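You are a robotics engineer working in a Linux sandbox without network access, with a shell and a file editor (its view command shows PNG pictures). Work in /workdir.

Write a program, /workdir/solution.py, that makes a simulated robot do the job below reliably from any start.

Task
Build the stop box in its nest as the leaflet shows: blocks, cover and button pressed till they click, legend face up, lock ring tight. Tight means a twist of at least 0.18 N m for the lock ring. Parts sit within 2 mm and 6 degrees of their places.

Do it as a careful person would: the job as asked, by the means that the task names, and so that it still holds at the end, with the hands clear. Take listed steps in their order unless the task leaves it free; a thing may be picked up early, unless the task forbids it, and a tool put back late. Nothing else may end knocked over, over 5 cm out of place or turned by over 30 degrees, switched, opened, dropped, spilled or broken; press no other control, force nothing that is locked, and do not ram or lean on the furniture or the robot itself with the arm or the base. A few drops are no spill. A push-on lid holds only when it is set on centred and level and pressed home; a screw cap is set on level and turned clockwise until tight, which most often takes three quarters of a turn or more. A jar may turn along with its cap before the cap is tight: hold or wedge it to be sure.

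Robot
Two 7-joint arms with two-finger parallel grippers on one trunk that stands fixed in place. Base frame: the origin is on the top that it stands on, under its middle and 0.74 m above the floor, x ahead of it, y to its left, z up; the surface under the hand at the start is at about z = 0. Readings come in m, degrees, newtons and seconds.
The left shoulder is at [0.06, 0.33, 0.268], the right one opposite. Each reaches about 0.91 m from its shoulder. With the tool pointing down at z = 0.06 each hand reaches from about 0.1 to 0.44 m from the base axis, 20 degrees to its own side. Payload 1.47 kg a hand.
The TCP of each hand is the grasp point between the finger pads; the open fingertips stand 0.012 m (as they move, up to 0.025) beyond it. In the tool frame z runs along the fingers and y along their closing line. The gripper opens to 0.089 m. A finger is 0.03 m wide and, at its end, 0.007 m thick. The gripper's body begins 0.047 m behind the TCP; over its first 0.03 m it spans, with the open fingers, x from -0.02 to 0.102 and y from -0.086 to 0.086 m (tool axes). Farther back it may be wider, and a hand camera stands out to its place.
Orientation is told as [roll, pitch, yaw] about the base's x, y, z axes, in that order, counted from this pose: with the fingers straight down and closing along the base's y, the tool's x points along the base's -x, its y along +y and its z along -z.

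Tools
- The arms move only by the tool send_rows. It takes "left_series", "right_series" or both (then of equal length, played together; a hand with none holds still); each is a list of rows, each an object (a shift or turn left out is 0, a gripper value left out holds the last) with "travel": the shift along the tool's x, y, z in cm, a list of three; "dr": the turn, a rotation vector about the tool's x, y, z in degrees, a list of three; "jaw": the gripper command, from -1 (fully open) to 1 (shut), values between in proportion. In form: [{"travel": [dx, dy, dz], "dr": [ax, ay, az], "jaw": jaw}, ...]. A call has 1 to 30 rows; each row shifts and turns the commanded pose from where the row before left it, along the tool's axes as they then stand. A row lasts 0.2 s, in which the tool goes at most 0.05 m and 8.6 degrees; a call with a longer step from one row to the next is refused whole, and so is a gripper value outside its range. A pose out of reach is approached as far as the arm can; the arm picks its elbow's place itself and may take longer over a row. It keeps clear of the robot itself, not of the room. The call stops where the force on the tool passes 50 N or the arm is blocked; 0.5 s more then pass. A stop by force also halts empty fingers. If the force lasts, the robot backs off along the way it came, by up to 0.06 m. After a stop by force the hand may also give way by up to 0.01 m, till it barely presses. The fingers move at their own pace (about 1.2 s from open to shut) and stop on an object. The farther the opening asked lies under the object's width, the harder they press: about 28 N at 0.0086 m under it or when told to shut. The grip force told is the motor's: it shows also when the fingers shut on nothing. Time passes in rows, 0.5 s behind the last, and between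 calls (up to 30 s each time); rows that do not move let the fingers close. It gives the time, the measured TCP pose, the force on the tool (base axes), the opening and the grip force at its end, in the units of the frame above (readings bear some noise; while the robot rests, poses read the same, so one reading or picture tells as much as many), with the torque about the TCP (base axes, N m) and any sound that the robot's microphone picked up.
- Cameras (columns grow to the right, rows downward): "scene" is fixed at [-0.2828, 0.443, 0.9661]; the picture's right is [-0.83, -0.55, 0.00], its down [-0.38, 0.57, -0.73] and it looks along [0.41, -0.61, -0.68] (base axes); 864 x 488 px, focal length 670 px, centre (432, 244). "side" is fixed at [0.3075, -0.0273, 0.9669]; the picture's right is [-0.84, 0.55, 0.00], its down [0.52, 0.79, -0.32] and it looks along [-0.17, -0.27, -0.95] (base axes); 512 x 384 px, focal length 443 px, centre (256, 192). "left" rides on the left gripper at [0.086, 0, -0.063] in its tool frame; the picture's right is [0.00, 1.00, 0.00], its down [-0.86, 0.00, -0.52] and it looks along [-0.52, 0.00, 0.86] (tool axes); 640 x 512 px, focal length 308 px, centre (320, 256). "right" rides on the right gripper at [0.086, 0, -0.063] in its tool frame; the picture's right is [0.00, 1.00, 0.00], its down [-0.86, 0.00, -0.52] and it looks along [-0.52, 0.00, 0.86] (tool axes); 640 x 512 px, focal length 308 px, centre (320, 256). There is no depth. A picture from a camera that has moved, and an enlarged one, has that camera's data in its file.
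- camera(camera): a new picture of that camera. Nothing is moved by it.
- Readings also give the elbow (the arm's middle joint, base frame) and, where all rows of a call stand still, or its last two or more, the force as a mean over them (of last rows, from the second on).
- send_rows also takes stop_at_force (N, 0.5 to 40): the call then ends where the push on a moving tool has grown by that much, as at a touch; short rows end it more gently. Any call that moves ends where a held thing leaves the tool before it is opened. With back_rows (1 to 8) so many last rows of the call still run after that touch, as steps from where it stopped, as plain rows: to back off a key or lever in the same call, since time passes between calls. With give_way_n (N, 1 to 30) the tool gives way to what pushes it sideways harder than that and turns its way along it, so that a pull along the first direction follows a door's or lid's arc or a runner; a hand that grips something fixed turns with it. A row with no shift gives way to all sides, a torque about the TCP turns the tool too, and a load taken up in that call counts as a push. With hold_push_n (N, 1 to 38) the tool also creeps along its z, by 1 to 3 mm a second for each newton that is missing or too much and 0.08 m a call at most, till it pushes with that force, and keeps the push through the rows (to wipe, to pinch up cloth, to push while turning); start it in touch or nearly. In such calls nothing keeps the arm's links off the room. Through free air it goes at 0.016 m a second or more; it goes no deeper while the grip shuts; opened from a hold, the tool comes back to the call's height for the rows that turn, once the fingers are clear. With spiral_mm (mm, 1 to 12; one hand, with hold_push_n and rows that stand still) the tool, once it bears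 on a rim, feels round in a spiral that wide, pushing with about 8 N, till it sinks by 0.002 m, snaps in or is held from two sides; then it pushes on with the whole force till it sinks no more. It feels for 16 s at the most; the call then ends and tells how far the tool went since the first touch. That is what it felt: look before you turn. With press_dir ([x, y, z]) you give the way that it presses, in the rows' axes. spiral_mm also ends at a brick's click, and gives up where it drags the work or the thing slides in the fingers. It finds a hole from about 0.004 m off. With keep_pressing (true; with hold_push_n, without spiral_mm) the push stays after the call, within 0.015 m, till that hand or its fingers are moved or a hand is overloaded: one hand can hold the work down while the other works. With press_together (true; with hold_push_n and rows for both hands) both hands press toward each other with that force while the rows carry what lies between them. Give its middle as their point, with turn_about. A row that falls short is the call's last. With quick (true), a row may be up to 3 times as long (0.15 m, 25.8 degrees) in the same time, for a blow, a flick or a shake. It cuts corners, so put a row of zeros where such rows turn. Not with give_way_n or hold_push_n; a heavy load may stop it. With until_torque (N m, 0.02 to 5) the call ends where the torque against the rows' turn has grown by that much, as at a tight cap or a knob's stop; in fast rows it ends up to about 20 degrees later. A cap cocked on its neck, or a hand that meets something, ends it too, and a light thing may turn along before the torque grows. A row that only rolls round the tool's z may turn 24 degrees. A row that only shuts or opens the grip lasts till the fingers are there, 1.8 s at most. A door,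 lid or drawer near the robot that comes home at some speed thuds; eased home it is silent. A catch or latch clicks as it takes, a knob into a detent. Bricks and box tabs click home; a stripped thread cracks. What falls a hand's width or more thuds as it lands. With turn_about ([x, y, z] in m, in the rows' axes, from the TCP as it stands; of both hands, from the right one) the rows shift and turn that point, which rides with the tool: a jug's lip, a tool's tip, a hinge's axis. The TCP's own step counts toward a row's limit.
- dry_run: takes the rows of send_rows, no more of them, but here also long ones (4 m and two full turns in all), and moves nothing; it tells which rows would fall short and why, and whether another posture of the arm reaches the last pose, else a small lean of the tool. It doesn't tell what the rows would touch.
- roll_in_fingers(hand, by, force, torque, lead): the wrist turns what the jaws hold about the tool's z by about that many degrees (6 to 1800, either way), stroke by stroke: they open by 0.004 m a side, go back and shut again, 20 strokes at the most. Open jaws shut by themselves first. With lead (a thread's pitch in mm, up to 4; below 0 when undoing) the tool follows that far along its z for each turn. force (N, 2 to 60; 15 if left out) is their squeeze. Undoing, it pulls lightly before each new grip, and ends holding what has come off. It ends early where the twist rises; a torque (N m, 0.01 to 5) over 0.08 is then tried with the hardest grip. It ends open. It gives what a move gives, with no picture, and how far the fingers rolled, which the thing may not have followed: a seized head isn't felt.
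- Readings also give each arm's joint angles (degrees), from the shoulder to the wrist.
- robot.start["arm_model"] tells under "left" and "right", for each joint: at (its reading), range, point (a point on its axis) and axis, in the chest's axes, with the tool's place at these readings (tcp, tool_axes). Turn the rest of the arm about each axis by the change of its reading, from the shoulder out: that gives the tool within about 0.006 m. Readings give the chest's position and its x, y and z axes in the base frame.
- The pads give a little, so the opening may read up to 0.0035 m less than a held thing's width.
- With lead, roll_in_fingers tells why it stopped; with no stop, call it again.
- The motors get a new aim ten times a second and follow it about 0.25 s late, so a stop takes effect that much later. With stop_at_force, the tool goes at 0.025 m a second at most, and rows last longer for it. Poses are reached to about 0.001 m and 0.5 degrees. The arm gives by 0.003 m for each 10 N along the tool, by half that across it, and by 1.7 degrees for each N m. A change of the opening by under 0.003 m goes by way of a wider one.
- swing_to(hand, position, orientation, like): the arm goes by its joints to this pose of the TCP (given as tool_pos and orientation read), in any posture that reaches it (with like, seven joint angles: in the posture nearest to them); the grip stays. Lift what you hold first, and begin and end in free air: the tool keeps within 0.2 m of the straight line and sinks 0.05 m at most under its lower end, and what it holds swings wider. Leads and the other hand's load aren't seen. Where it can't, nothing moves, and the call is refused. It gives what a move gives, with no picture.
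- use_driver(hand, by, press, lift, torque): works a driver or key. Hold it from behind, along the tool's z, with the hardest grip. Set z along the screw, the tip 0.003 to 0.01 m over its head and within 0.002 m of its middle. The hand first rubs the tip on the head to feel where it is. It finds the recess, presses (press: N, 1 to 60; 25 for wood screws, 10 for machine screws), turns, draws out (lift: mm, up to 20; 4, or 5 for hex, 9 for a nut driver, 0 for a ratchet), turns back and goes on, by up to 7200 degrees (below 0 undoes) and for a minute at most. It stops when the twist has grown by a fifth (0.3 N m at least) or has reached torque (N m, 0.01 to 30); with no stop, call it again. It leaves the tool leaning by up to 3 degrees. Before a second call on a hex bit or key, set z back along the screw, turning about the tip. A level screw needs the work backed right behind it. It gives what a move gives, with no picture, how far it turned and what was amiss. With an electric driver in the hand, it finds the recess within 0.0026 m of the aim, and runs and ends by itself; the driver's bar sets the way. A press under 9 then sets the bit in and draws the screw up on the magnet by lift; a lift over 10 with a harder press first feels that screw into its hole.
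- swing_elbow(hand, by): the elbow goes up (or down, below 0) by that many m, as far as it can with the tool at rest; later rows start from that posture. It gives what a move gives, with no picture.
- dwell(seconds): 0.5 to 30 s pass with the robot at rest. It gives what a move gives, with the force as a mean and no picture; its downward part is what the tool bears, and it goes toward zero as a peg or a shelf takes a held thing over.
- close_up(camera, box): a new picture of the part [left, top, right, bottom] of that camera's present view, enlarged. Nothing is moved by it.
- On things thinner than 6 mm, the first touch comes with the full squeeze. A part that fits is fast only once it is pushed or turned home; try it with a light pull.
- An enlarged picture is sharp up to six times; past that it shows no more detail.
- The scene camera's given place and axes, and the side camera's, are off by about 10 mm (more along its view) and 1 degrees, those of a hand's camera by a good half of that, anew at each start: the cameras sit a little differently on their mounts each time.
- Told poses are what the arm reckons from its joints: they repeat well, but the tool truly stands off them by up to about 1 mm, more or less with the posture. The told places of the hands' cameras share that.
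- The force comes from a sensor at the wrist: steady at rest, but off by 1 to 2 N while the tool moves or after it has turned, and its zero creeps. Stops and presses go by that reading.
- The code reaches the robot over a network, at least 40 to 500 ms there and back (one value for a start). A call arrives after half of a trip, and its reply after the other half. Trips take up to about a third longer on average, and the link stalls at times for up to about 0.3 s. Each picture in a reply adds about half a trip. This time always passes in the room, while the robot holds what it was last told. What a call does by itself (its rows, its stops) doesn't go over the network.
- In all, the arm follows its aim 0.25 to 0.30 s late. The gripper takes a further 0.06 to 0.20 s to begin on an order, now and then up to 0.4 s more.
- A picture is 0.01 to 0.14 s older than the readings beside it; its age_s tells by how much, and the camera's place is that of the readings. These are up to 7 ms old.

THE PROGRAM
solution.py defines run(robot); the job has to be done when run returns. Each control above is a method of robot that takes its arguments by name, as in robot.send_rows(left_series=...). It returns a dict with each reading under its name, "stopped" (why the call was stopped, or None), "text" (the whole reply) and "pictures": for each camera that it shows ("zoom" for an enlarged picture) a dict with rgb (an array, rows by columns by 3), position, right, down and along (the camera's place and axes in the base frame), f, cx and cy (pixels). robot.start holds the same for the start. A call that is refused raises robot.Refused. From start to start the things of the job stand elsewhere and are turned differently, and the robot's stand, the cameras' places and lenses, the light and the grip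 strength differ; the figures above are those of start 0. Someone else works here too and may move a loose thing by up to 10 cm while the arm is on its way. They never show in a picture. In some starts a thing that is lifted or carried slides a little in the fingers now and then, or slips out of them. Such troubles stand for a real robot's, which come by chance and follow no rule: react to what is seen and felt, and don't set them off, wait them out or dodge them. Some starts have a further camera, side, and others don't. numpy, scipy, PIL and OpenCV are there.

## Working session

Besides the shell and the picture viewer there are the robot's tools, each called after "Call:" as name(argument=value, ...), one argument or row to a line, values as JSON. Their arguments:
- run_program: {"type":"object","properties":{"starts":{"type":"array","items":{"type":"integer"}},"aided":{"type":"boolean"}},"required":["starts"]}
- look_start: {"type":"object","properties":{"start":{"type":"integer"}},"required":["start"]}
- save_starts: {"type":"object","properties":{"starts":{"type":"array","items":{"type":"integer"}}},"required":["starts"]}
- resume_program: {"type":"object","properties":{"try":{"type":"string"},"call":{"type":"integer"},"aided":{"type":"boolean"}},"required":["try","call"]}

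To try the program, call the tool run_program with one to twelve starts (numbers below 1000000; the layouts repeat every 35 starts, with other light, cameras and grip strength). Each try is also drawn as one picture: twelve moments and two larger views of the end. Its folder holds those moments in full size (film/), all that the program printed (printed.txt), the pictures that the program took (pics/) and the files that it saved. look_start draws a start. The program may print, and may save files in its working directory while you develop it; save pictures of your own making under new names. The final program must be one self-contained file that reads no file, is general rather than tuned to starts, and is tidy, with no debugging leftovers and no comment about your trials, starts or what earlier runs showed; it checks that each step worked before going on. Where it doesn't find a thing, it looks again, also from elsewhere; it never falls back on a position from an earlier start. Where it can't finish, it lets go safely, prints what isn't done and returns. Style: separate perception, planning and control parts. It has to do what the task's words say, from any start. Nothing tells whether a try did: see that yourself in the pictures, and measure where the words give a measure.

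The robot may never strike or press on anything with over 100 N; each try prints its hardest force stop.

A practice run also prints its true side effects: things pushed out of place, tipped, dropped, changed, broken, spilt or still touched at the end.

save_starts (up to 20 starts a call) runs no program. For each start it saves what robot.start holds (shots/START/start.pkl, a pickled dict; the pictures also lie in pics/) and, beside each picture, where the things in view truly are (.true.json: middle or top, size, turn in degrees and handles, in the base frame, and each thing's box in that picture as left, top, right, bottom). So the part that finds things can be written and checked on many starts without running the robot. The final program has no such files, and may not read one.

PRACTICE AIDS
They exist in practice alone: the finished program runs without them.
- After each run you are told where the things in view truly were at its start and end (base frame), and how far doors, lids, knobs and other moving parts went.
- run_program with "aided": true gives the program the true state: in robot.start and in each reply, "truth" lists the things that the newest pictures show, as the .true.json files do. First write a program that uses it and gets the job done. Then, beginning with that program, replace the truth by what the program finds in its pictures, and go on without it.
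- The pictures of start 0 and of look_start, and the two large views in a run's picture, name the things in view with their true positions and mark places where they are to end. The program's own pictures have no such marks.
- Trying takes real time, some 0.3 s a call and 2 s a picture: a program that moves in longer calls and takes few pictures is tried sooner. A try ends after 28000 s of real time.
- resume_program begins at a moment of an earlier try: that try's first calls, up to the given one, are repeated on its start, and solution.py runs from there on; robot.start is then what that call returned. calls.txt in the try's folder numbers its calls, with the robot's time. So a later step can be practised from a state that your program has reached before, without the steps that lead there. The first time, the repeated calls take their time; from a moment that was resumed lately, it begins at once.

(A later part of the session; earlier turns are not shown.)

```bash
cd /workdir && cat src/40_chain.py src/45_plan.py src/50_arm.py
```

```text
# ======================================================================================
# Planning: postures, grasps and routes
# ======================================================================================

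ROUTE_HEIGHTS = (150, 200, 260, 330, 400)


class Chain:
    """The seven joints of an arm."""

    def __init__(self, model, chest):
        self.rest = np.array(model["at"])
        self.limits = np.array(model["range"]) + (3, -3)
        self.points = moved(chest, np.multiply(model["point"], 1000))
        self.axes = np.array(model["axis"]) @ chest[:3, :3].T
        self.axes /= np.linalg.norm(self.axes, axis=1, keepdims=True)
        tool = shift(*np.multiply(model["tcp"], 1000))
        tool[:3, :3] = Rotation.from_matrix(np.transpose(model["tool_axes"])).as_matrix()
        self.tool = chest @ tool
        self.foot = self.points[0, :2]

    def forward(self, joints):
        """The tool's pose, and a point on each joint's axis with its direction."""
        frame, points, axes = np.eye(4), [], []
        for point, axis, angle in zip(self.points, self.axes, joints - self.rest):
            points.append(moved(frame, point))
            axes.append(frame[:3, :3] @ axis)
            step = turn(*axis * angle)
            step[:3, 3] = point - step[:3, :3] @ point
            frame = frame @ step
        return frame @ self.tool, np.array(points), np.array(axes)

    def bearing(self, pose):
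        x, y = pose[:2, 3] - self.foot
        return np.degrees(np.arctan2(y, x))

    def posture(self, goal):
        """The joint angles for a pose, or None. The elbow is on top, and leans a little when tightly folded."""
        sense, bearing = np.sign(self.axes[0, 2]), self.bearing(goal)
        joints = np.array([sense * bearing, 0, 0, 130, 0, 50, sense * wrap(bearing - heading(goal))])
        for _ in range(25):
            tool, points, axes = self.forward(joints)
            miss = np.r_[(goal[:3, 3] - tool[:3, 3]) / 4, tool[:3, :3] @ turn_between(tool, goal)]
            slopes = np.vstack([np.radians(np.cross(axes, tool[:3, 3] - points)).T / 4, axes.T])
            elbow = np.clip(165 - joints[3], -12, 0) - joints[2]
            step = np.linalg.lstsq(np.vstack([slopes, 0.01 * np.eye(7)[2]]), np.r_[miss, 0.01 * elbow], rcond=None)[0]
            before, joints = joints, np.clip(joints + step / max(1, np.abs(step).max() / 30), *self.limits.T)
            if np.abs(joints - before).max() < 0.05:
                break
        return joints if np.linalg.norm(miss) < 0.3 else None

    def reaches(self, goal):
        """Whether the arm can come down to a pose from above, with its links clear of the trunk.

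        Near its foot it gains a little more by leaning its elbow.
        """
        outward = turn(z=self.bearing(goal))[:3, 0]
        if self.posture(goal) is None and self.posture(shift(*20 * outward) @ goal) is None:
            return False
        above = self.posture(at_height(goal, ROUTE_HEIGHTS[0]))
        if above is None:
            return False
        joints = self.forward(above)[1]
        return np.linalg.norm(np.linspace(joints[:-1, :2], joints[1:, :2], 12), axis=2).min() > 88


STATIONS = [hand_at(x, y, 380, side, tilt) for x, y, side, tilt in (
    (380, -480, -25, -19), (300, -400, -10, -12), (360, -230, 0, 0), (250, -150, 45, -19), (400, -50, 35, -19),
    (340, 60, 20, 0))]
MORE_STATIONS = [hand_at(x, y, 380, side, tilt) for x, y, side, tilt in (
    (200, 120, 70, -19), (340, -520, -20, 0), (200, -520, -60, -19))]
PARKING = {"left": hand_at(290, 523, 380, 40), "right": hand_at(290, -523, 380, -40)}
TILT_LIMITS = -70, 30  # beyond these the wrist or the camera would meet the table
LOWEST_TIP = 0.5


def hand_boxes(opening, width=0, load=None):
    """The low and high corners of boxes that fill the hand's half of positive y, as it closes on a width."""
    tip, inner, outer = fingertip(width or opening), width / 2, opening / 2
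    held = [moved(load.held, load.kind.solid.corners)] if load else []
    return np.array([((-15, inner, tip - 18), (15, outer + 7, tip)),
                     ((-17.5, inner, tip - 44), (17.5, outer + 13, tip - 18)),
                     ((-19, -40, -50), (19, outer + 26, tip - 44)),
                     ((-22, -60, -100), (22, max(outer + 42, 60), -47)),
                     ((-42, -55, -330), (42, 55, -90)),
                     ((0, -22, -125), (104, 22, -55)),
                     ((100, -22, -125), (118, 22, -70))] + [(part.min(0), part.max(0)) for part in held], float)


def clearance(cloud, tool, boxes):
    """How far a cloud of points stays from the hand, up to 40; negative where it reaches in."""
    local = moved(inverse(tool), cloud)
    local[:, 1] = np.abs(local[:, 1])
    local = local[((local > boxes[:, 0].min(0) - 40) & (local < boxes[:, 1].max(0) + 40)).all(1), None]
    outside = np.maximum(boxes[:, 0] - local, local - boxes[:, 1])
    return np.min(np.linalg.norm(np.maximum(outside, 0), axis=2) + np.minimum(outside.max(2), 0), initial=40)


def lowest_of_hand(tool, width):
    """The height of the fingertips' lowest corner, or of the rest of the hand less a margin."""
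    boxes, up = hand_boxes(width + 4, width), tool[2, :3] * (1, 0, 1)
    heights = (boxes * up).min(1).sum(1) - boxes[:, 1, 1] * abs(tool[2, 1])
    return tool[2, 3] + min(heights[0], heights[1] - 2, heights[2:].min() - 5)


def righting_tilt(held, otherwise=0.0):
    """The tilt of the hand that brings a held part nearest to upright, and the lean that is then left."""
    x, y, z = held[:3, 2]
    wanted, middle = np.degrees(np.arctan2(-x, -z)), np.mean(TILT_LIMITS)
    tilt = np.clip(middle + wrap(wanted - middle) if abs(y) < 0.5 else otherwise, *TILT_LIMITS)
    return tilt, lean(hand_at(0, 0, 0, 0, tilt) @ held)


@dataclass(eq=False)
class Grasp:
    """How a hand takes a part. A final grasp lets it go straight into the box."""
    side: str
    tool: np.ndarray
    width: float
    opening: float
    final: bool
    merit: float

    def above(self, height):
        """The pose from which the fingers come down on both sides of the part."""
        across = self.tool[:3, 1]
        way = UP - across * across[2]
        return shift(*way * height / way[2]) @ self.tool

    def resembles(self, other):
        return self.side == other.side and self.width == other.width and self.final == other.final \
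            and distance(self.tool, other.tool) < 15 and angle_between(self.tool, other.tool) < 12


class Load:
    """A part in a hand. held is its pose in the tool's frame; the fingers centre it as they close."""

    def __init__(self, thing, grasp, tool, width):
        self.kind, self.grasp, self.width = thing.kind, grasp, width
        self.held = shift(*moved(inverse(tool), grasp.tool[:3, 3]) * (1, 0, 1)) @ inverse(grasp.tool) @ thing.pose
        self.upright = lean(thing.pose) < 4

    def tool_for(self, pose):
        return pose @ inverse(self.held)

    def lowered(self, spot, side):
        """The tool's pose that sets the part down on a spot, as near to upright as it can."""
        tool = hand_at(0, 0, 0, side, righting_tilt(self.held)[0])
        part = Thing(self.kind, tool @ self.held)
        bottom = min(part.cloud[:, 2].min(), lowest_of_hand(tool, self.grasp.width) - 1)
        return shift(*spot - part.middle[:2], -bottom) @ tool


def final_grasps(thing):
    if lean(thing.pose) < 4:
        for (rank, grip), part in product(enumerate(thing.kind.grips), thing.kind.alike(thing.pose)):
            tool = part @ grip.tool
            tool = shift(z=max(0, LOWEST_TIP - lowest_of_hand(tool, grip.width))) @ tool
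            yield Grasp("right", tool, grip.width, grip.width + 15, True, 16 - 4 * rank)


def moving_grasps(thing):
    """Grasps by which a part can be carried to the open table, and be turned upright on the way."""
    for faces in thing.kind.faces:
        frame = thing.pose @ faces.frame
        for across, tilt in product((frame[:3, 1], -frame[:3, 1]), (0, 15, -15, 28, -30, -45, -62)):
            slope = np.degrees(np.arcsin(np.clip(across[2], -1, 1)))
            if abs(slope) < 50:
                side = np.degrees(np.arctan2(across[1], across[0])) + 90
                tool = shift(*frame[:3, 3]) @ turn(z=side) @ turn(x=-slope) @ hand_at(0, 0, 0, 0, tilt)
                tilt_down, lean_left = righting_tilt(inverse(tool) @ thing.pose)
                merit = -0.2 * abs(tilt) - 0.1 * abs(tilt_down) - 0.2 * abs(slope) \
                    - 0.4 * lean_left - 2 * min(max(lean_left - 6, 0), 10)
                for placed, hold in finger_places(thing, faces, tool, tilt_down):
                    for side, margin in product(("right", "left"), (16, 8)):
                        yield Grasp(side, placed, faces.width, faces.width + margin, False,
                                    merit - 15 * (1 - hold) - 20 * (side == "left") - 0.75 * (16 - margin))


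def finger_places(thing, faces, centred, tilt_down):
    """Shifts of a tool from the middle of two faces that keep it off the table, with how well each one holds."""
    points, tip = moved(inverse(centred) @ thing.pose, faces.points), fingertip(faces.width)
    put_down = hand_at(0, 0, 0, 0, tilt_down)
    put_down[2, 3] = -moved(put_down @ inverse(centred) @ thing.pose, thing.kind.solid.corners)[:, 2].min()
    spare = [(lowest_of_hand(tool, faces.width) - least, tool[2]) for tool, least in ((centred, LOWEST_TIP), (put_down, 2))]
    for x in (0, 7, -7, 13, -13, 19, -19):
        deepest = min(14 - tip, *((height + x * up[0]) / -up[2] for height, up in spare))
        for z in deepest - np.array([0, 3, 8, 14]):
            depth = np.minimum(14.5 - np.abs(points[:, 0] - x), np.minimum(z + tip + 1 - points[:, 2], points[:, 2] - z - tip + 34))
            hold = np.mean(np.clip(depth / 3, 0, 1)) * max(1, np.prod(faces.size) / 250)
            if hold > 0.15:
                yield centred @ shift(x, 0, z), np.sqrt(min(hold, 1)) - 0.005 * abs(x)


class Planner:
    """Chooses grasps, free places on the table, viewpoints and routes among the things and the room."""

    def __init__(self, chains):
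        self.chains = chains
        self.room = Room([], [])
        self.fixed, self.loose = [], []
        self.failed = []  # grasps that came to nothing

    def obstacles(self, without=None, around=None):
        things = [thing for thing in self.fixed + self.loose if thing is not without]
        cloud = np.vstack([self.room.cloud, *(thing.cloud for thing in things)])
        return cloud if around is None else cloud[np.linalg.norm(cloud[:, :2] - around[:2], axis=1) < 300]

    def winding(self, side, tool):
        wound = abs(wrap(self.chains[side].bearing(tool) - heading(tool)))
        return 0.01 * wound + 0.3 * max(wound - 130, 0)

    def awkwardness(self, side, tool, boxes, cloud):
        """Lack of room round the hand counts most, then a wrist that is wound up."""
        room = clearance(cloud, tool, boxes)
        return max(20 - room, 0) + 2 * max(4 - room, 0) + 6 * max(-room, 0) + self.winding(side, tool)

    def grasp(self, thing, goal=None, earlier=None):
        """The best grasp of a part, or None. One like the earlier one is preferred.

        goal is the pose that the part has to take, if it may not be turned otherwise.
        """
        cloud, grasps = self.obstacles(thing, thing.middle), [*final_grasps(thing), *moving_grasps(thing)]
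        queue = [(-grasp.merit - 6 * bool(earlier and grasp.resembles(earlier)), index, False)
                 for index, grasp in enumerate(grasps)]
        heapq.heapify(queue)
        barred = []
        while queue:
            cost, index, weighed = heapq.heappop(queue)
            grasp = grasps[index]
            if any(grasp.resembles(other) for other in barred):
                continue
            if not weighed:
                cost += self.awkwardness(grasp.side, grasp.tool, hand_boxes(grasp.opening, grasp.width), cloud)
                cost += 40 * sum(grasp.resembles(other) for other in self.failed)
                if grasp.final and goal is not None:
                    cost += self.winding(grasp.side, goal @ inverse(thing.pose) @ grasp.tool)
                heapq.heappush(queue, (cost, index, True))
            elif self.chains[grasp.side].reaches(grasp.tool):
                grasp.cost = cost  #D
                return grasp
            else:
                barred.append(grasp)
        return None

    def places(self, side, load, near):
        """Poses of the tool that set a held part down where the right hand can take it again, the best first."""
        cloud, boxes = self.obstacles(), hand_boxes(load.grasp.opening, load.grasp.width)
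        spots = self.room.cells[::2, ::2].reshape(-1, 2)
        reach = np.linalg.norm(spots - self.chains["right"].foot, axis=1)
        spots = spots[(reach > 250) & (reach < 520) & (spots[:, 0] > 180)]
        room = np.minimum(cKDTree(cloud[:, :2]).query(spots)[0],
                          cKDTree(cloud[cloud[:, 2] > 90, :2]).query(spots)[0] - 40)
        merits = np.minimum(room, 85) - 0.05 * np.linalg.norm(spots - near[:2, 3], axis=1)
        options = []
        for spot in spots[np.argsort(-merits)[:200:5]]:
            close, tools = self.obstacles(around=spot), [load.lowered(spot, angle) for angle in range(0, 360, 20)]
            for cost, index in sorted((self.awkwardness(side, tool, boxes, close), i) for i, tool in enumerate(tools)):
                if self.chains[side].reaches(tools[index]):
                    if cost < 8:
                        yield tools[index]
                    else:
                        options.append((cost, tools[index]))
                    break
        yield from (tool for _, tool in sorted(options, key=SCORE)[:3])
        yield load.grasp.tool

    def viewpoints(self, point, away, count):
        """Poses from which the right hand looks at a point from different sides, about that far away if it can."""
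        cloud, boxes, options = self.obstacles(around=point), hand_boxes(FULL_GAP), []
        for (more, tilt), side in product(((0, -8), (60, 0), (120, -25), (140, 25)), range(0, 360, 30)):
            tool = hand_at(*point, side, tilt) @ shift(z=-away - more)
            cost = self.awkwardness("right", tool, boxes, cloud)
            if cost < 10 and self.chains["right"].posture(tool) is not None and self.chains["right"].reaches(tool):
                sight = (tool @ CAMERA_MOUNT)[:3, 3] - point
                options.append((cost + 0.05 * more, tool, sight / np.linalg.norm(sight)))

        def merit(choice):
            apart = min(np.linalg.norm(first[2] - second[2]) for first, second in combinations(choice, 2))
            return 50 * min(apart, 0.6) - np.mean([option[0] for option in choice])

        best = max(combinations(options, count), key=merit, default=options)
        return sorted((option[1] for option in best),
                      key=lambda tool: wrap(heading(tool) - self.chains["right"].bearing(tool)))

    def route(self, side, start, goal, gap, load):
        """Poses to swing through from above one pose to above another, or None.

        They are as low as the things allow, and step aside from a tall one before the hand turns.
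        """
        chain, cloud, boxes, options = self.chains[side], self.obstacles(), hand_boxes(gap, load=load), []

        def aside(pose):
            ways = pose[:2, 3] - cloud[cloud[:, 2] > min(pose[2, 3], 250), :2]
            way = ways[np.linalg.norm(ways, axis=1).argmin()]
            return shift(*90 * way / (np.linalg.norm(way) + 1e-6)) @ pose

        for height in ROUTE_HEIGHTS:
            first, last = (at_height(pose, max(height, pose[2, 3])) for pose in (start, goal))
            tall = cloud[cloud[:, 2] > height - 110]
            for stops in ([], [aside(first)], [aside(last)], [aside(first), aside(last)]):
                poses = [first, *stops, last]
                postures = [chain.posture(pose) for pose in poses]
                if all(joints is not None for joints in postures):
                    rooms = [clearance(tall, chain.forward(joints)[0], boxes) for a, b in zip(postures, postures[1:])
                             for joints in np.linspace(a, b, 2 + int(np.abs(b - a).max() / 4))]
                    if min(rooms) >= min(25, max(min(rooms[0], rooms[-1]) - 4, 2)):
                        return poses
                    options.append((min(rooms) - 0.01 * height - len(stops), poses))
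        return max(options, key=SCORE, default=(0, None))[1]


# ======================================================================================
# Control: one arm with its gripper and camera
# ======================================================================================

class Arm:
    """Speaks to the robot for one arm, and keeps track of the pose that it was last told."""

    def __init__(self, robot, side, readings):
        self.robot, self.side, self.readings = robot, side, readings
        chest = shift(*np.multiply(robot.start["chest position"], 1000))
        chest[:3, :3] = np.transpose(robot.start["chest axes"])
        self.chain = Chain(robot.start["arm_model"][side], chest)
        self.camera = Camera()
        self.aim = self.pose
        self.sounds = []

    def reading(self, name):
        return self.readings[f"{self.side}_{name}"]

    @property
    def pose(self):
        pose = shift(*np.multiply(self.reading("tool_pos"), 1000))
        pose[:3, :3] = Rotation.from_euler("xyz", self.reading("orientation"), degrees=True).as_matrix()
        return pose @ POINT_DOWN

    @property
    def gap(self):
        return self.reading("finger_gap") * 1000

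    @property
    def twist(self):
        """The torque that resists a clockwise turn, seen from above."""
        return self.reading("torque")[2]

    def call(self, control, **arguments):
        reply = getattr(self.robot, control)(**arguments)
        self.readings.update(reply)
        for heard in re.findall(r"^heard: (.*)", reply["text"], re.MULTILINE):
            self.sounds += heard.split(", ")
        log_call(self, control, arguments, reply)  #D
        return reply

    def send(self, rows, **options):
        return self.call("send_rows", **{f"{self.side}_series": rows}, **options)

    def rows(self, poses, step, swing):
        """Rows that lead from the aim through these poses, each within a step and a swing."""
        rows, here = [], self.aim
        for goal in poses:
            start = here
            count = int(np.ceil(max(distance(here, goal) / step, angle_between(here, goal) / swing, 1e-6)))
            for i in range(count):
                there = blend(start, goal, (i + 1) / count)
                travel, rotation = moved(inverse(here), there[:3, 3]).round(1), turn_between(here, there).round(1)
                rows.append({"travel": (travel / 10).tolist(), "dr": rotation.tolist()})
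                here = here @ shift(*travel) @ turn(*rotation)
        return rows

    def follow(self, *poses, step=25.0, swing=8.0, gap=None, **options):
        """Moves through poses in straight lines and tells whether the last one was reached."""
        rows = self.rows(poses, step, swing)
        if gap is not None:
            rows[0]["jaw"] = self.jaw(gap)
        return self.play(rows, **options) and self.arrived(poses[-1])

    def play(self, rows, **options):
        """Sends any number of rows and tells whether they ran to their end."""
        for first in range(0, len(rows), 30):
            if self.send(rows[first:first + 30], **options)["stopped"]:
                self.aim = self.pose
                return False
        for row in rows:
            self.aim = self.aim @ shift(*np.multiply(row["travel"], 10)) @ turn(*row["dr"])
        return True

    def roll(self, angle, swing, sink=0.0, **options):
        """Turns about the tool's axis, clockwise from above, by a swing to a row; tells whether it got there."""
        row = {"travel": [0, 0, sink / 10], "dr": [0, 0, float(np.copysign(swing, angle))]}
        return self.play([row] * round(abs(angle) / swing), **options)

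    def swing(self, pose):
        """Goes to a pose by the joints and tells whether it got there."""
        joints = self.chain.posture(pose)
        if joints is None:
            return False
        angles = Rotation.from_matrix((pose @ POINT_DOWN)[:3, :3]).as_euler("xyz", degrees=True)
        try:
            self.call("swing_to", hand=self.side, position=(pose[:3, 3] / 1000).tolist(),
                      orientation=angles.tolist(), like=joints.tolist())
        except self.robot.Refused as refusal:
            note("refused", refusal)  #D
            return False
        self.aim = pose
        return self.arrived(pose)

    def arrived(self, pose):
        there = distance(self.pose, pose) < 2.5 and angle_between(self.pose, pose) < 2
        if not there:
            self.aim = self.pose
        return there

    def can_follow(self, pose):
        reply = self.robot.dry_run(**{f"{self.side}_series": self.rows([pose], 1000, 170)})
        if "fall short" in reply["text"]: note(reply["text"])  #D
        return "fall short" not in reply["text"]

    @staticmethod
    def jaw(gap):
        return float(np.clip(1 - 2 * gap / FULL_GAP, -1, 1))

    def set_gap(self, gap):
        self.send([{"jaw": self.jaw(gap)}])

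    def look(self, around=None, radius=0.0):
        """A picture from the hand's camera: its whole view, or enlarged round a point."""
        if around is None:
            picture = self.call("camera", camera=self.side)["pictures"][self.side]
        else:
            picture = self.call("close_up", camera=self.side, box=self.frame(around, radius))["pictures"]["zoom"]
        left, _, right = np.linalg.svd(np.column_stack([picture[axis] for axis in ("right", "down", "along")]))
        tool = self.pose
        tool[:3, :3] = left @ right @ CAMERA_MOUNT[:3, :3].T
        log_view(self, picture, tool)  #D
        return View(picture, tool, self.gap, self.camera)

    def frame(self, point, radius):
        """The box of the camera's view that holds a ball."""
        told = self.robot.start["pictures"][self.side]
        size = np.array(told["rgb"].shape[1::-1])
        x, y, depth = moved(inverse(self.pose @ self.camera.mount), point)
        depth = max(depth, 30.0)
        half = np.minimum(size / size[1] * told["f"] * radius / depth, size / 2)
        middle = np.clip((told["cx"] + told["f"] * x / depth, told["cy"] + told["f"] * y / depth), half, size - half)
        return [int(round(limit)) for limit in (*(middle - half), *(middle + half))]
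```

```bash
cd /workdir && cat src/60_hands.py src/70_job.py; cat dev/log.py dev/build.sh dev/sub.py
```

```text
# ======================================================================================
# Control: finding, taking and carrying parts
# ======================================================================================

class Unfinished(Exception):
    """The job cannot go on."""


class Mishap(Exception):
    """A step went wrong in a way that allows another try."""


class Hands:
    """Both arms, what is known of the table, and the part that is being carried."""
    HOVER = 55

    def __init__(self, robot):
        readings = dict(robot.start)
        self.arms = {side: Arm(robot, side, readings) for side in ("right", "left")}
        self.planner = Planner({side: arm.chain for side, arm in self.arms.items()})
        self.arm, self.load = self.arms["right"], None
        self.astray = []  # parts that have to be sought, each where it was last seen

    def start(self):
        for arm in self.arms.values():
            arm.follow(at_height(arm.aim, max(380, arm.aim[2, 3])), step=40)
        self.arm = self.arms["left"]
        self.use("right")

    def use(self, side):
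        """Parks the arm at work if the other one is to take over."""
        if self.arm.side != side:
            if not self.travel(PARKING[self.arm.side]):
                raise Unfinished(f"the {self.arm.side} arm did not get out of the way")
            self.arm = self.arms[side]

    def move(self, *poses, **options):
        there = self.arm.follow(*poses, **options)
        self.check_load()
        return there

    def rise(self, by):
        self.move(shift(z=by) @ self.arm.aim, step=15)

    def travel(self, goal, gap=None):
        """Rises, swings over and comes down to a pose; tells whether it got there."""
        arm = self.arm
        route = self.planner.route(arm.side, arm.aim, goal, max(arm.gap, gap or 0), self.load)
        if route is None:
            note("NO ROUTE", vec(arm.aim), vec(goal))  #D
            return False
        if distance(arm.aim, route[0]) > 3:
            self.move(route[0])
        if gap is not None and abs(arm.gap - gap) > 2:
            arm.set_gap(gap)
        for pose in route[1:]:
            there = arm.swing(pose)
            self.check_load()
            if not there:
                return False
        return distance(route[-1], goal) < 0.1 or arm.can_follow(goal) and self.move(goal)

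    def check_load(self):
        """Notices a part that has slipped out of the fingers."""
        arm, load = self.arm, self.load
        if load and arm.gap < load.width - 4:
            arm.set_gap(0)
            if arm.gap < 2:
                self.astray.append(self.release(load.width + 4))
                note("SLIPPED", load.kind.name)  #D
                raise Mishap(f"the {load.kind.name} slipped out of the fingers")
            load.width, load.upright = arm.gap, False

    def release(self, gap):
        """Opens the fingers and returns the part as they held it."""
        thing = Thing(self.load.kind, self.arm.pose @ self.load.held)
        self.arm.set_gap(gap)
        self.load = None
        return thing

    def views_from(self, stations, around=None, radius=0.0):
        self.use("right")
        return [self.arm.look(around, radius) for station in stations if self.travel(station, FULL_GAP)]

    def survey(self, kinds):
        """Finds the nest and the parts and maps the room; returns the pose of the nest."""
        camera, planner = self.arm.camera, self.planner
        views = self.views_from(STATIONS)
        camera.learn_colours(views)
        nest = self.find_nest(views)
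        if nest is None:
            views += self.views_from(MORE_STATIONS)
            nest = self.find_nest(views)
        if nest is None:
            raise Unfinished("the nest was not found")
        planner.fixed = [Thing(KINDS["nest"], nest)]
        planner.loose = find_things(views, kinds, planner.fixed)
        if len(planner.loose) < len(kinds):
            views += self.views_from(MORE_STATIONS)
            planner.loose = find_things(views, kinds, planner.fixed)
        missing = Counter(kinds) - Counter(thing.kind for thing in planner.loose)
        self.astray = [Thing(kind, nest) for kind in missing.elements()]
        for thing in planner.loose:
            if thing.pose[2, 3] > 10:
                thing.pose = thing.pose @ turn(z=heading(nest))
                planner.fixed.append(Thing(KINDS["stand"], at_height(thing.pose, 0)))
        planner.room = Room(views, planner.fixed + planner.loose)
        log_things(self)  #D
        return nest

    def find_nest(self, views):
        """Looks closely at what seems to be the nest, which also tells how the camera sits on the hand."""
        arm = self.arm
        self.planner.room = Room(views, [])
        for _, nest in sorted(candidates(views, KINDS["nest"]), key=SCORE, reverse=True):
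            arm.camera.mount, pose, near = CAMERA_MOUNT, nest.pose, []
            side = arm.chain.bearing(pose) + wrap(heading(pose) - arm.chain.bearing(pose), 90)
            for height, radius, sides in ((200, 85, (side - 90, side + 90)), (62, 70, (side + 90, side - 90))):
                stations = [hand_at(*pose[:2, 3], height, side) for side in sides]
                near += self.views_from(stations, moved(pose, (0, 0, 15)), radius)
                pose, share = calibrate(arm.camera, pose, near, views)
                note("calibrate", share, vec(pose), arm.camera.debug)  #D
                if share < 0.5 or len(near) < 2:
                    break
                self.planner.room = Room(views, [Thing(nest.kind, pose)])
            else:
                arm.camera.calibrated = True
                return pose
        return None

    def find(self, kind):
        """The next loose part of a kind; one that has gone astray comes first."""
        for lost in [thing for thing in self.astray if thing.kind is kind]:
            self.planner.loose.insert(0, self.search(lost))
            self.astray.remove(lost)
            log_things(self)  #D
        return next(thing for thing in self.planner.loose if thing.kind is kind)

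    def lose(self, thing):
        self.planner.loose.remove(thing)
        self.astray.append(thing)

    def search(self, lost):
        """Looks for a part round the place where it was, then all over the table; it may lie any way up."""
        planner, views, tried = self.planner, [], []
        known = planner.fixed + planner.loose
        stations = sorted(STATIONS + MORE_STATIONS, key=lambda station: distance(station, lost.pose))
        for station in planner.viewpoints((*lost.middle[:2], 0), 200, 2) + stations:
            views += self.views_from([station])
            for point in strays(views, lost.kind, known, planner.room):
                if all(np.linalg.norm(point - other) > 20 for other in tried):
                    tried.append(point)
                    close = self.views_from(planner.viewpoints(point, 90, 3), point, lost.kind.solid.radius + 40)
                    thing = locate(close, lost.kind, point, known)
                    if thing:
                        planner.room.forget(thing)
                        return thing
        raise Unfinished(f"the {lost.kind.name} was not found")

    def inspect(self, thing):
        """Measures a part from above, and tells whether it lies about where it was."""
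        arm = self.arm
        if thing.exact:
            return True
        view = arm.look(thing.middle, thing.kind.solid.radius + 22)
        if arm.camera.calibrated:
            pose = measure_on_table(view, thing)
        else:
            arm.camera.learn_colours([arm.look()])
            score, pose = settle([view], thing.kind, thing.pose)
            pose = thing.pose if score > LEAST_MATCH and distance(pose, thing.pose) < 15 else None
        if pose is not None:
            thing.pose = pose
            log_truth(self, thing.kind, pose)  #D
        return pose is not None

    def approach(self, thing, goal):
        """Brings a hand over a part and returns the grasp that suits it as seen from there."""
        grasp = None
        for _ in range(8):
            earlier, grasp = grasp, self.planner.grasp(thing, goal, grasp)
            if grasp is None:
                break
            if earlier and grasp.resembles(earlier):
                return grasp
            note("GRASP", thing.kind.name, grasp.side, vec(thing.pose), "lean %.0f" % lean(thing.pose), "tool", vec(grasp.tool), "tilt %.0f" % (180 - lean(grasp.tool)), grasp.width, grasp.opening, grasp.final, "cost %.0f" % grasp.cost)  #D
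            self.use(grasp.side)
            if not (self.travel(grasp.above(self.HOVER), grasp.opening) and self.arm.can_follow(grasp.tool)):
                self.planner.failed.append(grasp)
                grasp = None
            elif not self.inspect(thing):
                self.lose(thing)
                raise Mishap(f"the {thing.kind.name} is no longer where it was")
        raise Unfinished(f"the {thing.kind.name} is out of reach")

    def pick_up(self, thing, goal=None):
        """Takes a part and lifts it; tells whether it is held in such a way that it can be fitted."""
        grasp = self.approach(thing, goal)
        arm = self.arm
        arm.follow(grasp.above(self.HOVER), gap=grasp.opening)
        if arm.follow(grasp.tool, step=5, stop_at_force=5) or distance(arm.pose, grasp.tool) < 2.5:
            arm.set_gap(0)
            if abs(arm.gap - grasp.width) < 3.2:
                self.planner.loose.remove(thing)
                self.load = Load(thing, grasp, arm.pose, arm.gap)
                self.move(grasp.above(self.HOVER), step=15)
                return grasp.final
            arm.set_gap(grasp.opening)
        arm.follow(grasp.above(self.HOVER), step=15)
        self.planner.failed.append(grasp)
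        self.lose(thing)
        raise Mishap(f"the fingers did not get hold of the {thing.kind.name}")

    def put_aside(self):
        """Sets the carried part down on the open table, or else where it was taken from."""
        arm, load = self.arm, self.load
        for tool in self.planner.places(arm.side, load, arm.aim):
            if self.travel(shift(z=45) @ tool) and arm.can_follow(tool):
                if self.move(shift(z=8) @ tool, step=5, stop_at_force=4):
                    self.move(shift(z=-8) @ tool, step=2, stop_at_force=3)
                thing = self.release(load.grasp.opening)
                note("PUT ASIDE", vec(thing.pose), "lean %.0f" % lean(thing.pose), load.upright)  #D
                if load.upright and lean(thing.pose) < 4 and abs(thing.pose[2, 3]) < 4:
                    self.planner.loose.insert(0, Thing(load.kind, stood(thing.pose)))
                else:
                    self.astray.append(thing)
                self.rise(self.HOVER)
                return
        raise Unfinished(f"there is no place to set the {load.kind.name} down")

    def withdraw(self):
        """Leaves the hands empty and clear of everything."""
        try:
            if self.load:
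                self.put_aside()
        except (Unfinished, Mishap) as trouble:
            print(f"While letting go: {trouble}.")
        self.arm.follow(at_height(self.arm.aim, max(260, self.arm.aim[2, 3])))


# ======================================================================================
# Control: the steps of the leaflet
# ======================================================================================

def round_about(*radii):
    """Offsets to try one after another: the middle, then rings round it."""
    return [(0, 0)] + [(radius * np.cos(angle), radius * np.sin(angle))
                       for radius in radii for angle in np.radians([0, 180, 60, 240, 120, 300])]


@dataclass
class Seat:
    """Where a part goes, in the frame of the box, and how it is brought there."""
    kind: Kind
    pose: np.ndarray
    side: float  # toward which the hand's camera is to stand; None if the part may not be turned for that
    clear: float  # the height over the seat from which the part is aimed
    short_by: float  # a part that stops higher than this over the seat has caught on an edge
    opening: float  # the gap of the fingers as they let go
    lowest: float = -2  # the height over the seat down to which the hand feels for it


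class Assembly:
    """Fits the parts one by one."""
    POCKETS = -16.2, 0, 16.2
    TIGHT = 0.25  # N m

    def __init__(self, hands, nest):
        self.hands, self.arm = hands, hands.arms["right"]
        self.box = nest
        self.outward = self.arm.chain.bearing(nest) - heading(nest)
        self.landmark = Thing(KINDS["rim"], np.eye(4))
        self.clicks_due = 0
        self.presses = []

    def steps(self):
        """What fits each of the parts, in their order."""
        return [partial(self.fit_block, pocket=pocket) for pocket in self.POCKETS] + [
            self.fit_gland, self.fit_cover, self.fit_legend, self.fit_ring, self.fit_button]

    def place(self, seat):
        """Brings a part onto its seat, wherever it lies or falls on the way; returns it as it sits."""
        hands = self.hands
        for _ in range(16):
            try:
                if hands.load:
                    hands.put_aside()
                thing = hands.find(seat.kind)
                if is_at(thing, self.box @ seat.pose):
                    hands.planner.loose.remove(thing)
                elif hands.pick_up(thing, self.box @ seat.pose if seat.side is None else None):
                    thing = self.set_in(seat)
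                else:
                    continue
                hands.planner.fixed.append(thing)
                return thing
            except Mishap as mishap:
                print(f"Trying again: {mishap}.")
                note("MISHAP", mishap)  #D
        raise Unfinished(f"the {seat.kind.name} could not be fitted")

    def set_in(self, seat):
        """Puts the carried part on its seat, lets go and sees that it stays there."""
        hands, pose = self.hands, seat.pose
        if seat.side is not None:
            pose = min(seat.kind.alike(pose), key=lambda pose: abs(wrap(heading(hands.load.tool_for(pose)) - seat.side)))
        if not hands.travel(shift(z=seat.clear + 15) @ hands.load.tool_for(self.box @ pose)):
            raise Mishap("the hand did not get over the box")
        if not any(self.insert(seat, pose, round_about(*radii)) for radii in ([0.75], [1.4], [1, 2])):
            raise Mishap(f"the {seat.kind.name} did not go in")
        hands.release(seat.opening)
        hands.rise(seat.clear + 10)
        thing = Thing(seat.kind, self.box @ pose)
        if not self.sees(thing):
            hands.astray.append(thing)
            raise Mishap(f"the {seat.kind.name} is not seen on its seat")
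        return thing

    def sees(self, thing):
        view = self.arm.look(thing.middle, 50)
        log_truth(self.hands, thing.kind, thing.pose)  #D
        return sits_there(view, thing, screens(self.hands.planner.fixed, thing))

    def aim_at(self, pose, clear):
        """Holds the part a clear height over a pose, and finds from a picture where the tool has to go."""
        hands, load = self.hands, self.hands.load
        hands.move(shift(z=clear) @ load.tool_for(self.box @ pose), step=5, stop_at_force=4)
        view = self.arm.look(moved(self.box @ pose, (0, 0, 0.5 * clear + load.kind.solid.middle[2])), 58)
        held = measure_in_hand(view, load.kind, load.held)
        if held is None:
            load.upright = False
            raise Mishap(f"the {load.kind.name} does not sit in the fingers as it should")
        load.held = held
        landmark = Thing(self.landmark.kind, self.box @ self.landmark.pose)
        parts = [thing for thing in hands.planner.fixed if thing.kind.grips] + [Thing(load.kind, view.tool @ held)]
        self.box = measure_box(view, landmark, screens(parts, landmark)) @ inverse(self.landmark.pose)
        log_truth(hands, load.kind, view.tool @ held)  #D
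        return load.tool_for(self.box @ pose)

    def insert(self, seat, pose, offsets):
        """Lowers the part; where it catches on an edge, it is tried a little beside. Tells whether it went in."""
        hands, arm, tool = self.hands, self.arm, self.aim_at(pose, seat.clear)
        for offset in offsets:
            goal = tool @ shift(*offset)
            hands.move(at_height(goal, arm.aim[2, 3]))
            hands.move(shift(z=seat.lowest) @ goal, step=2, stop_at_force=3)
            note("insert", offset, "short by %.1f" % (arm.pose[2, 3] - tool[2, 3]))  #D
            if arm.pose[2, 3] < tool[2, 3] + seat.short_by:
                return True
            hands.rise(3)
        hands.move(shift(z=seat.clear) @ goal, step=15)
        return False

    def all_clicked(self):
        return self.arm.sounds.count("snap") - self.arm.sounds.count("pop") >= self.clicks_due

    def click_home(self, tips, gap):
        """Presses on the last part till it has clicked, and on earlier ones if one of them has sprung out."""
        self.clicks_due += 1
        self.presses.append((tips, gap))
        self.press_till_clicked()

    def press_till_clicked(self):
        for forces in ((2, 3, 3, 4, 4, 6, 8), (4, 8, 12, 16, 22)):
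            for tips, gap in reversed(self.presses):
                if not self.all_clicked():
                    self.press(self.box @ tips @ shift(z=-fingertip(gap) - 1), gap, forces)
        if not self.all_clicked():
            raise Unfinished("a part does not click home")

    def press(self, touch, gap, forces):
        hands, arm, above = self.hands, self.arm, shift(z=6) @ touch
        if distance(arm.aim, above) > 70 or angle_between(arm.aim, above) > 15:
            if not hands.travel(shift(z=25) @ touch, gap):
                raise Unfinished("the hand did not get over the box")
        arm.set_gap(gap)
        arm.follow(at_height(above, arm.aim[2, 3]), above, step=10)
        for force in forces:
            arm.follow(shift(z=-12) @ touch, step=1, stop_at_force=force)
            note("press", force, "at %.1f" % (arm.pose[2, 3] - touch[2, 3]))  #D
            if self.all_clicked():
                break
        hands.rise(30)

    def fit_block(self, kind, pocket):
        self.place(Seat(kind, shift(pocket, 0, 10), side=0, clear=48, short_by=3.5, opening=44))
        self.click_home(hand_at(pocket + 7, 0, 51, 0), 14)

    def fit_gland(self, kind):
        self.place(Seat(kind, shift(32.5, 0, 14.5), side=None, clear=44, short_by=5, opening=38))

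    def fit_cover(self, kind):
        self.place(Seat(kind, shift(z=29), side=self.outward, clear=30, short_by=3.5, opening=84))
        self.landmark, self.presses = Thing(kind, shift(z=29)), []
        self.click_home(hand_at(0, 0, 62, self.outward + wrap(45 - self.outward, 90)), 62)

    def fit_legend(self, kind):
        self.place(Seat(kind, shift(z=62), side=None, clear=34, short_by=6, opening=70))

    def fit_ring(self, kind):
        ring = self.place(Seat(kind, shift(z=74), side=self.outward, clear=24, short_by=1.5, opening=44, lowest=-4))
        self.screw_ring()
        ring.pose = at_height(ring.pose, 65)
        if not self.sees(ring):
            raise Unfinished("the lock ring is not down on the legend")
        self.press_till_clicked()

    def round_ring(self, height, wrist):
        """Brings the open fingers round the ring, with the wrist joint at about that angle."""
        tool = hand_at(*self.box[:2, 3], height + fingertip(33), self.arm.chain.bearing(self.box) - wrist)
        if not (self.hands.travel(shift(z=25) @ tool, 44) and self.arm.follow(tool, step=5, stop_at_force=5)):
            raise Unfinished("the fingers did not get round the ring")

    def screw_ring(self):
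        """Runs the ring down its thread in light strokes, then tightens it."""
        arm, height = self.arm, 77.0
        self.round_ring(height, -108)
        for stroke in range(16):
            start = arm.aim
            arm.set_gap(29)
            free = arm.roll(216, 24, sink=0.1, until_torque=0.08)
            height = max(height - 0.9, 68.5)
            arm.set_gap(44)
            if not free or stroke > 11:
                self.round_ring(height, 0)
                if self.tighten():
                    self.hands.rise(50)
                    return
                self.round_ring(height, -108)
            else:
                arm.roll(-216, 24)
                arm.follow(at_height(start, height + fingertip(33)))
        raise Unfinished("the lock ring did not get tight")

    def tighten(self):
        """Turns the ring slowly with the hardest grip; tells whether the twist rose enough."""
        arm = self.arm
        slack = arm.twist
        arm.set_gap(0)
        arm.roll(45, 1.5, until_torque=0.18)
        for _ in range(14):
            if arm.twist - slack > self.TIGHT:
                break
            arm.roll(1.5, 1.5)
        twist = arm.twist
        arm.set_gap(44)
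        note("tighten", slack, twist, arm.twist)  #D
        return twist - (slack + arm.twist) / 2 > 0.21

    def fit_button(self, kind):
        button = self.place(Seat(kind, shift(z=79), side=self.outward, clear=25, short_by=6, opening=52, lowest=3))
        self.click_home(hand_at(0, 0, 107, self.outward), 0)
        self.arm.set_gap(FULL_GAP)
        if not self.sees(button):
            raise Unfinished("the button is not down on its seat")


def run(robot):
    hands = Hands(robot)
    left_to_do = ["red block", "green block", "red block", "gland", "cover", "legend", "ring", "button"]
    try:
        hands.start()
        assembly = Assembly(hands, hands.survey([KINDS[name] for name in left_to_do]))
        for fit in assembly.steps():
            note("STEP", left_to_do[0])  #D
            fit(KINDS[left_to_do[0]])
            del left_to_do[0]
    except Unfinished as trouble:
        print(f"Stopped: {trouble}. Not done: {', '.join(left_to_do)}.")
    hands.withdraw()


import pickle, time, traceback
np.set_printoptions(precision=2, suppress=True, linewidth=200)
LOG = open("log.txt", "w"); VIEWS = []; T0 = time.time()
def vec(T): return np.r_[T[:3, 3], heading(T)]
def note(*words): print(*words, file=LOG, flush=True)
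def log_call(arm, control, arguments, reply):
    if control in ("camera", "close_up"): return
    extra = [l[:110] for l in reply["text"].split("\n") if l.startswith(("heard", "stopped"))]
    rows = arguments.get(arm.side + "_series", [])
    note("   ", reply["t"], arm.side[0], control[:5], len(rows), vec(arm.pose), "F", np.array(arm.reading("contact_force")), "tz", arm.twist,
         "gap %.1f" % arm.gap, arm.reading("grip_force"), "J", np.round(arm.reading("joint angles")).astype(int)[[1, 2, 3, 6]], *extra)
def log_view(arm, picture, tool):
    note("view", len(VIEWS))
    VIEWS.append(dict(f=picture["f"], cx=picture["cx"], cy=picture["cy"], tool=tool, gap=arm.gap, side=arm.side, mount=arm.camera.mount,
                      tint=(arm.camera.table_tint, arm.camera.contrast), truth=arm.readings.get("truth")))
    pickle.dump(VIEWS, open("views.pkl", "wb"))
def log_things(hands):
    for t in hands.planner.loose: note("thing", t.kind.name, vec(t.pose), round(getattr(t, "score", 0), 2))
def log_truth(hands, kind, pose):
    key = {"red block": "red contact", "green block": "green contact", "cover": "box cover", "ring": "lock ring"}.get(kind.name, kind.name)
    c = moved(pose, kind.solid.middle); VIEWS[-1].setdefault("items", []).append((kind.name, pose)); pickle.dump(VIEWS, open("views.pkl", "wb"))
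    ts = [t for t in hands.arm.readings.get("truth") or [] if key in t["name"]]
    if ts:
        t = min(ts, key=lambda t: np.linalg.norm(np.multiply(t["centre"], 1000) - c))
        note("truth", kind.name, "err", c - np.multiply(t["centre"], 1000), "yaw %.1f" % wrap(heading(pose) - t["yaw"], kind.period or 360), "tilt", t["tilt"], "lean %.1f" % lean(pose), t["foot_top_z"])
_run = run
def run(robot):
    try: _run(robot)
    except Exception: note(traceback.format_exc()); raise
    finally: note("real time %.0f" % (time.time() - T0))
#!/bin/bash
# build.sh [final | tail.py]
cd /workdir
if [ "$1" = final ]; then cat src/[0-9]*.py | grep -v '  #D$' > solution.py; else cat src/[0-9]*.py dev/log.py $1 > solution.py; fi
python3 -m py_compile solution.py
def sub(p,*pairs):
    p='/workdir/'+p; s=open(p).read()
    for a,b in zip(pairs[::2],pairs[1::2]):
        assert s.count(a)==1,(p,a,s.count(a))
        s=s.replace(a,b)
    open(p,'w').write(s)
```

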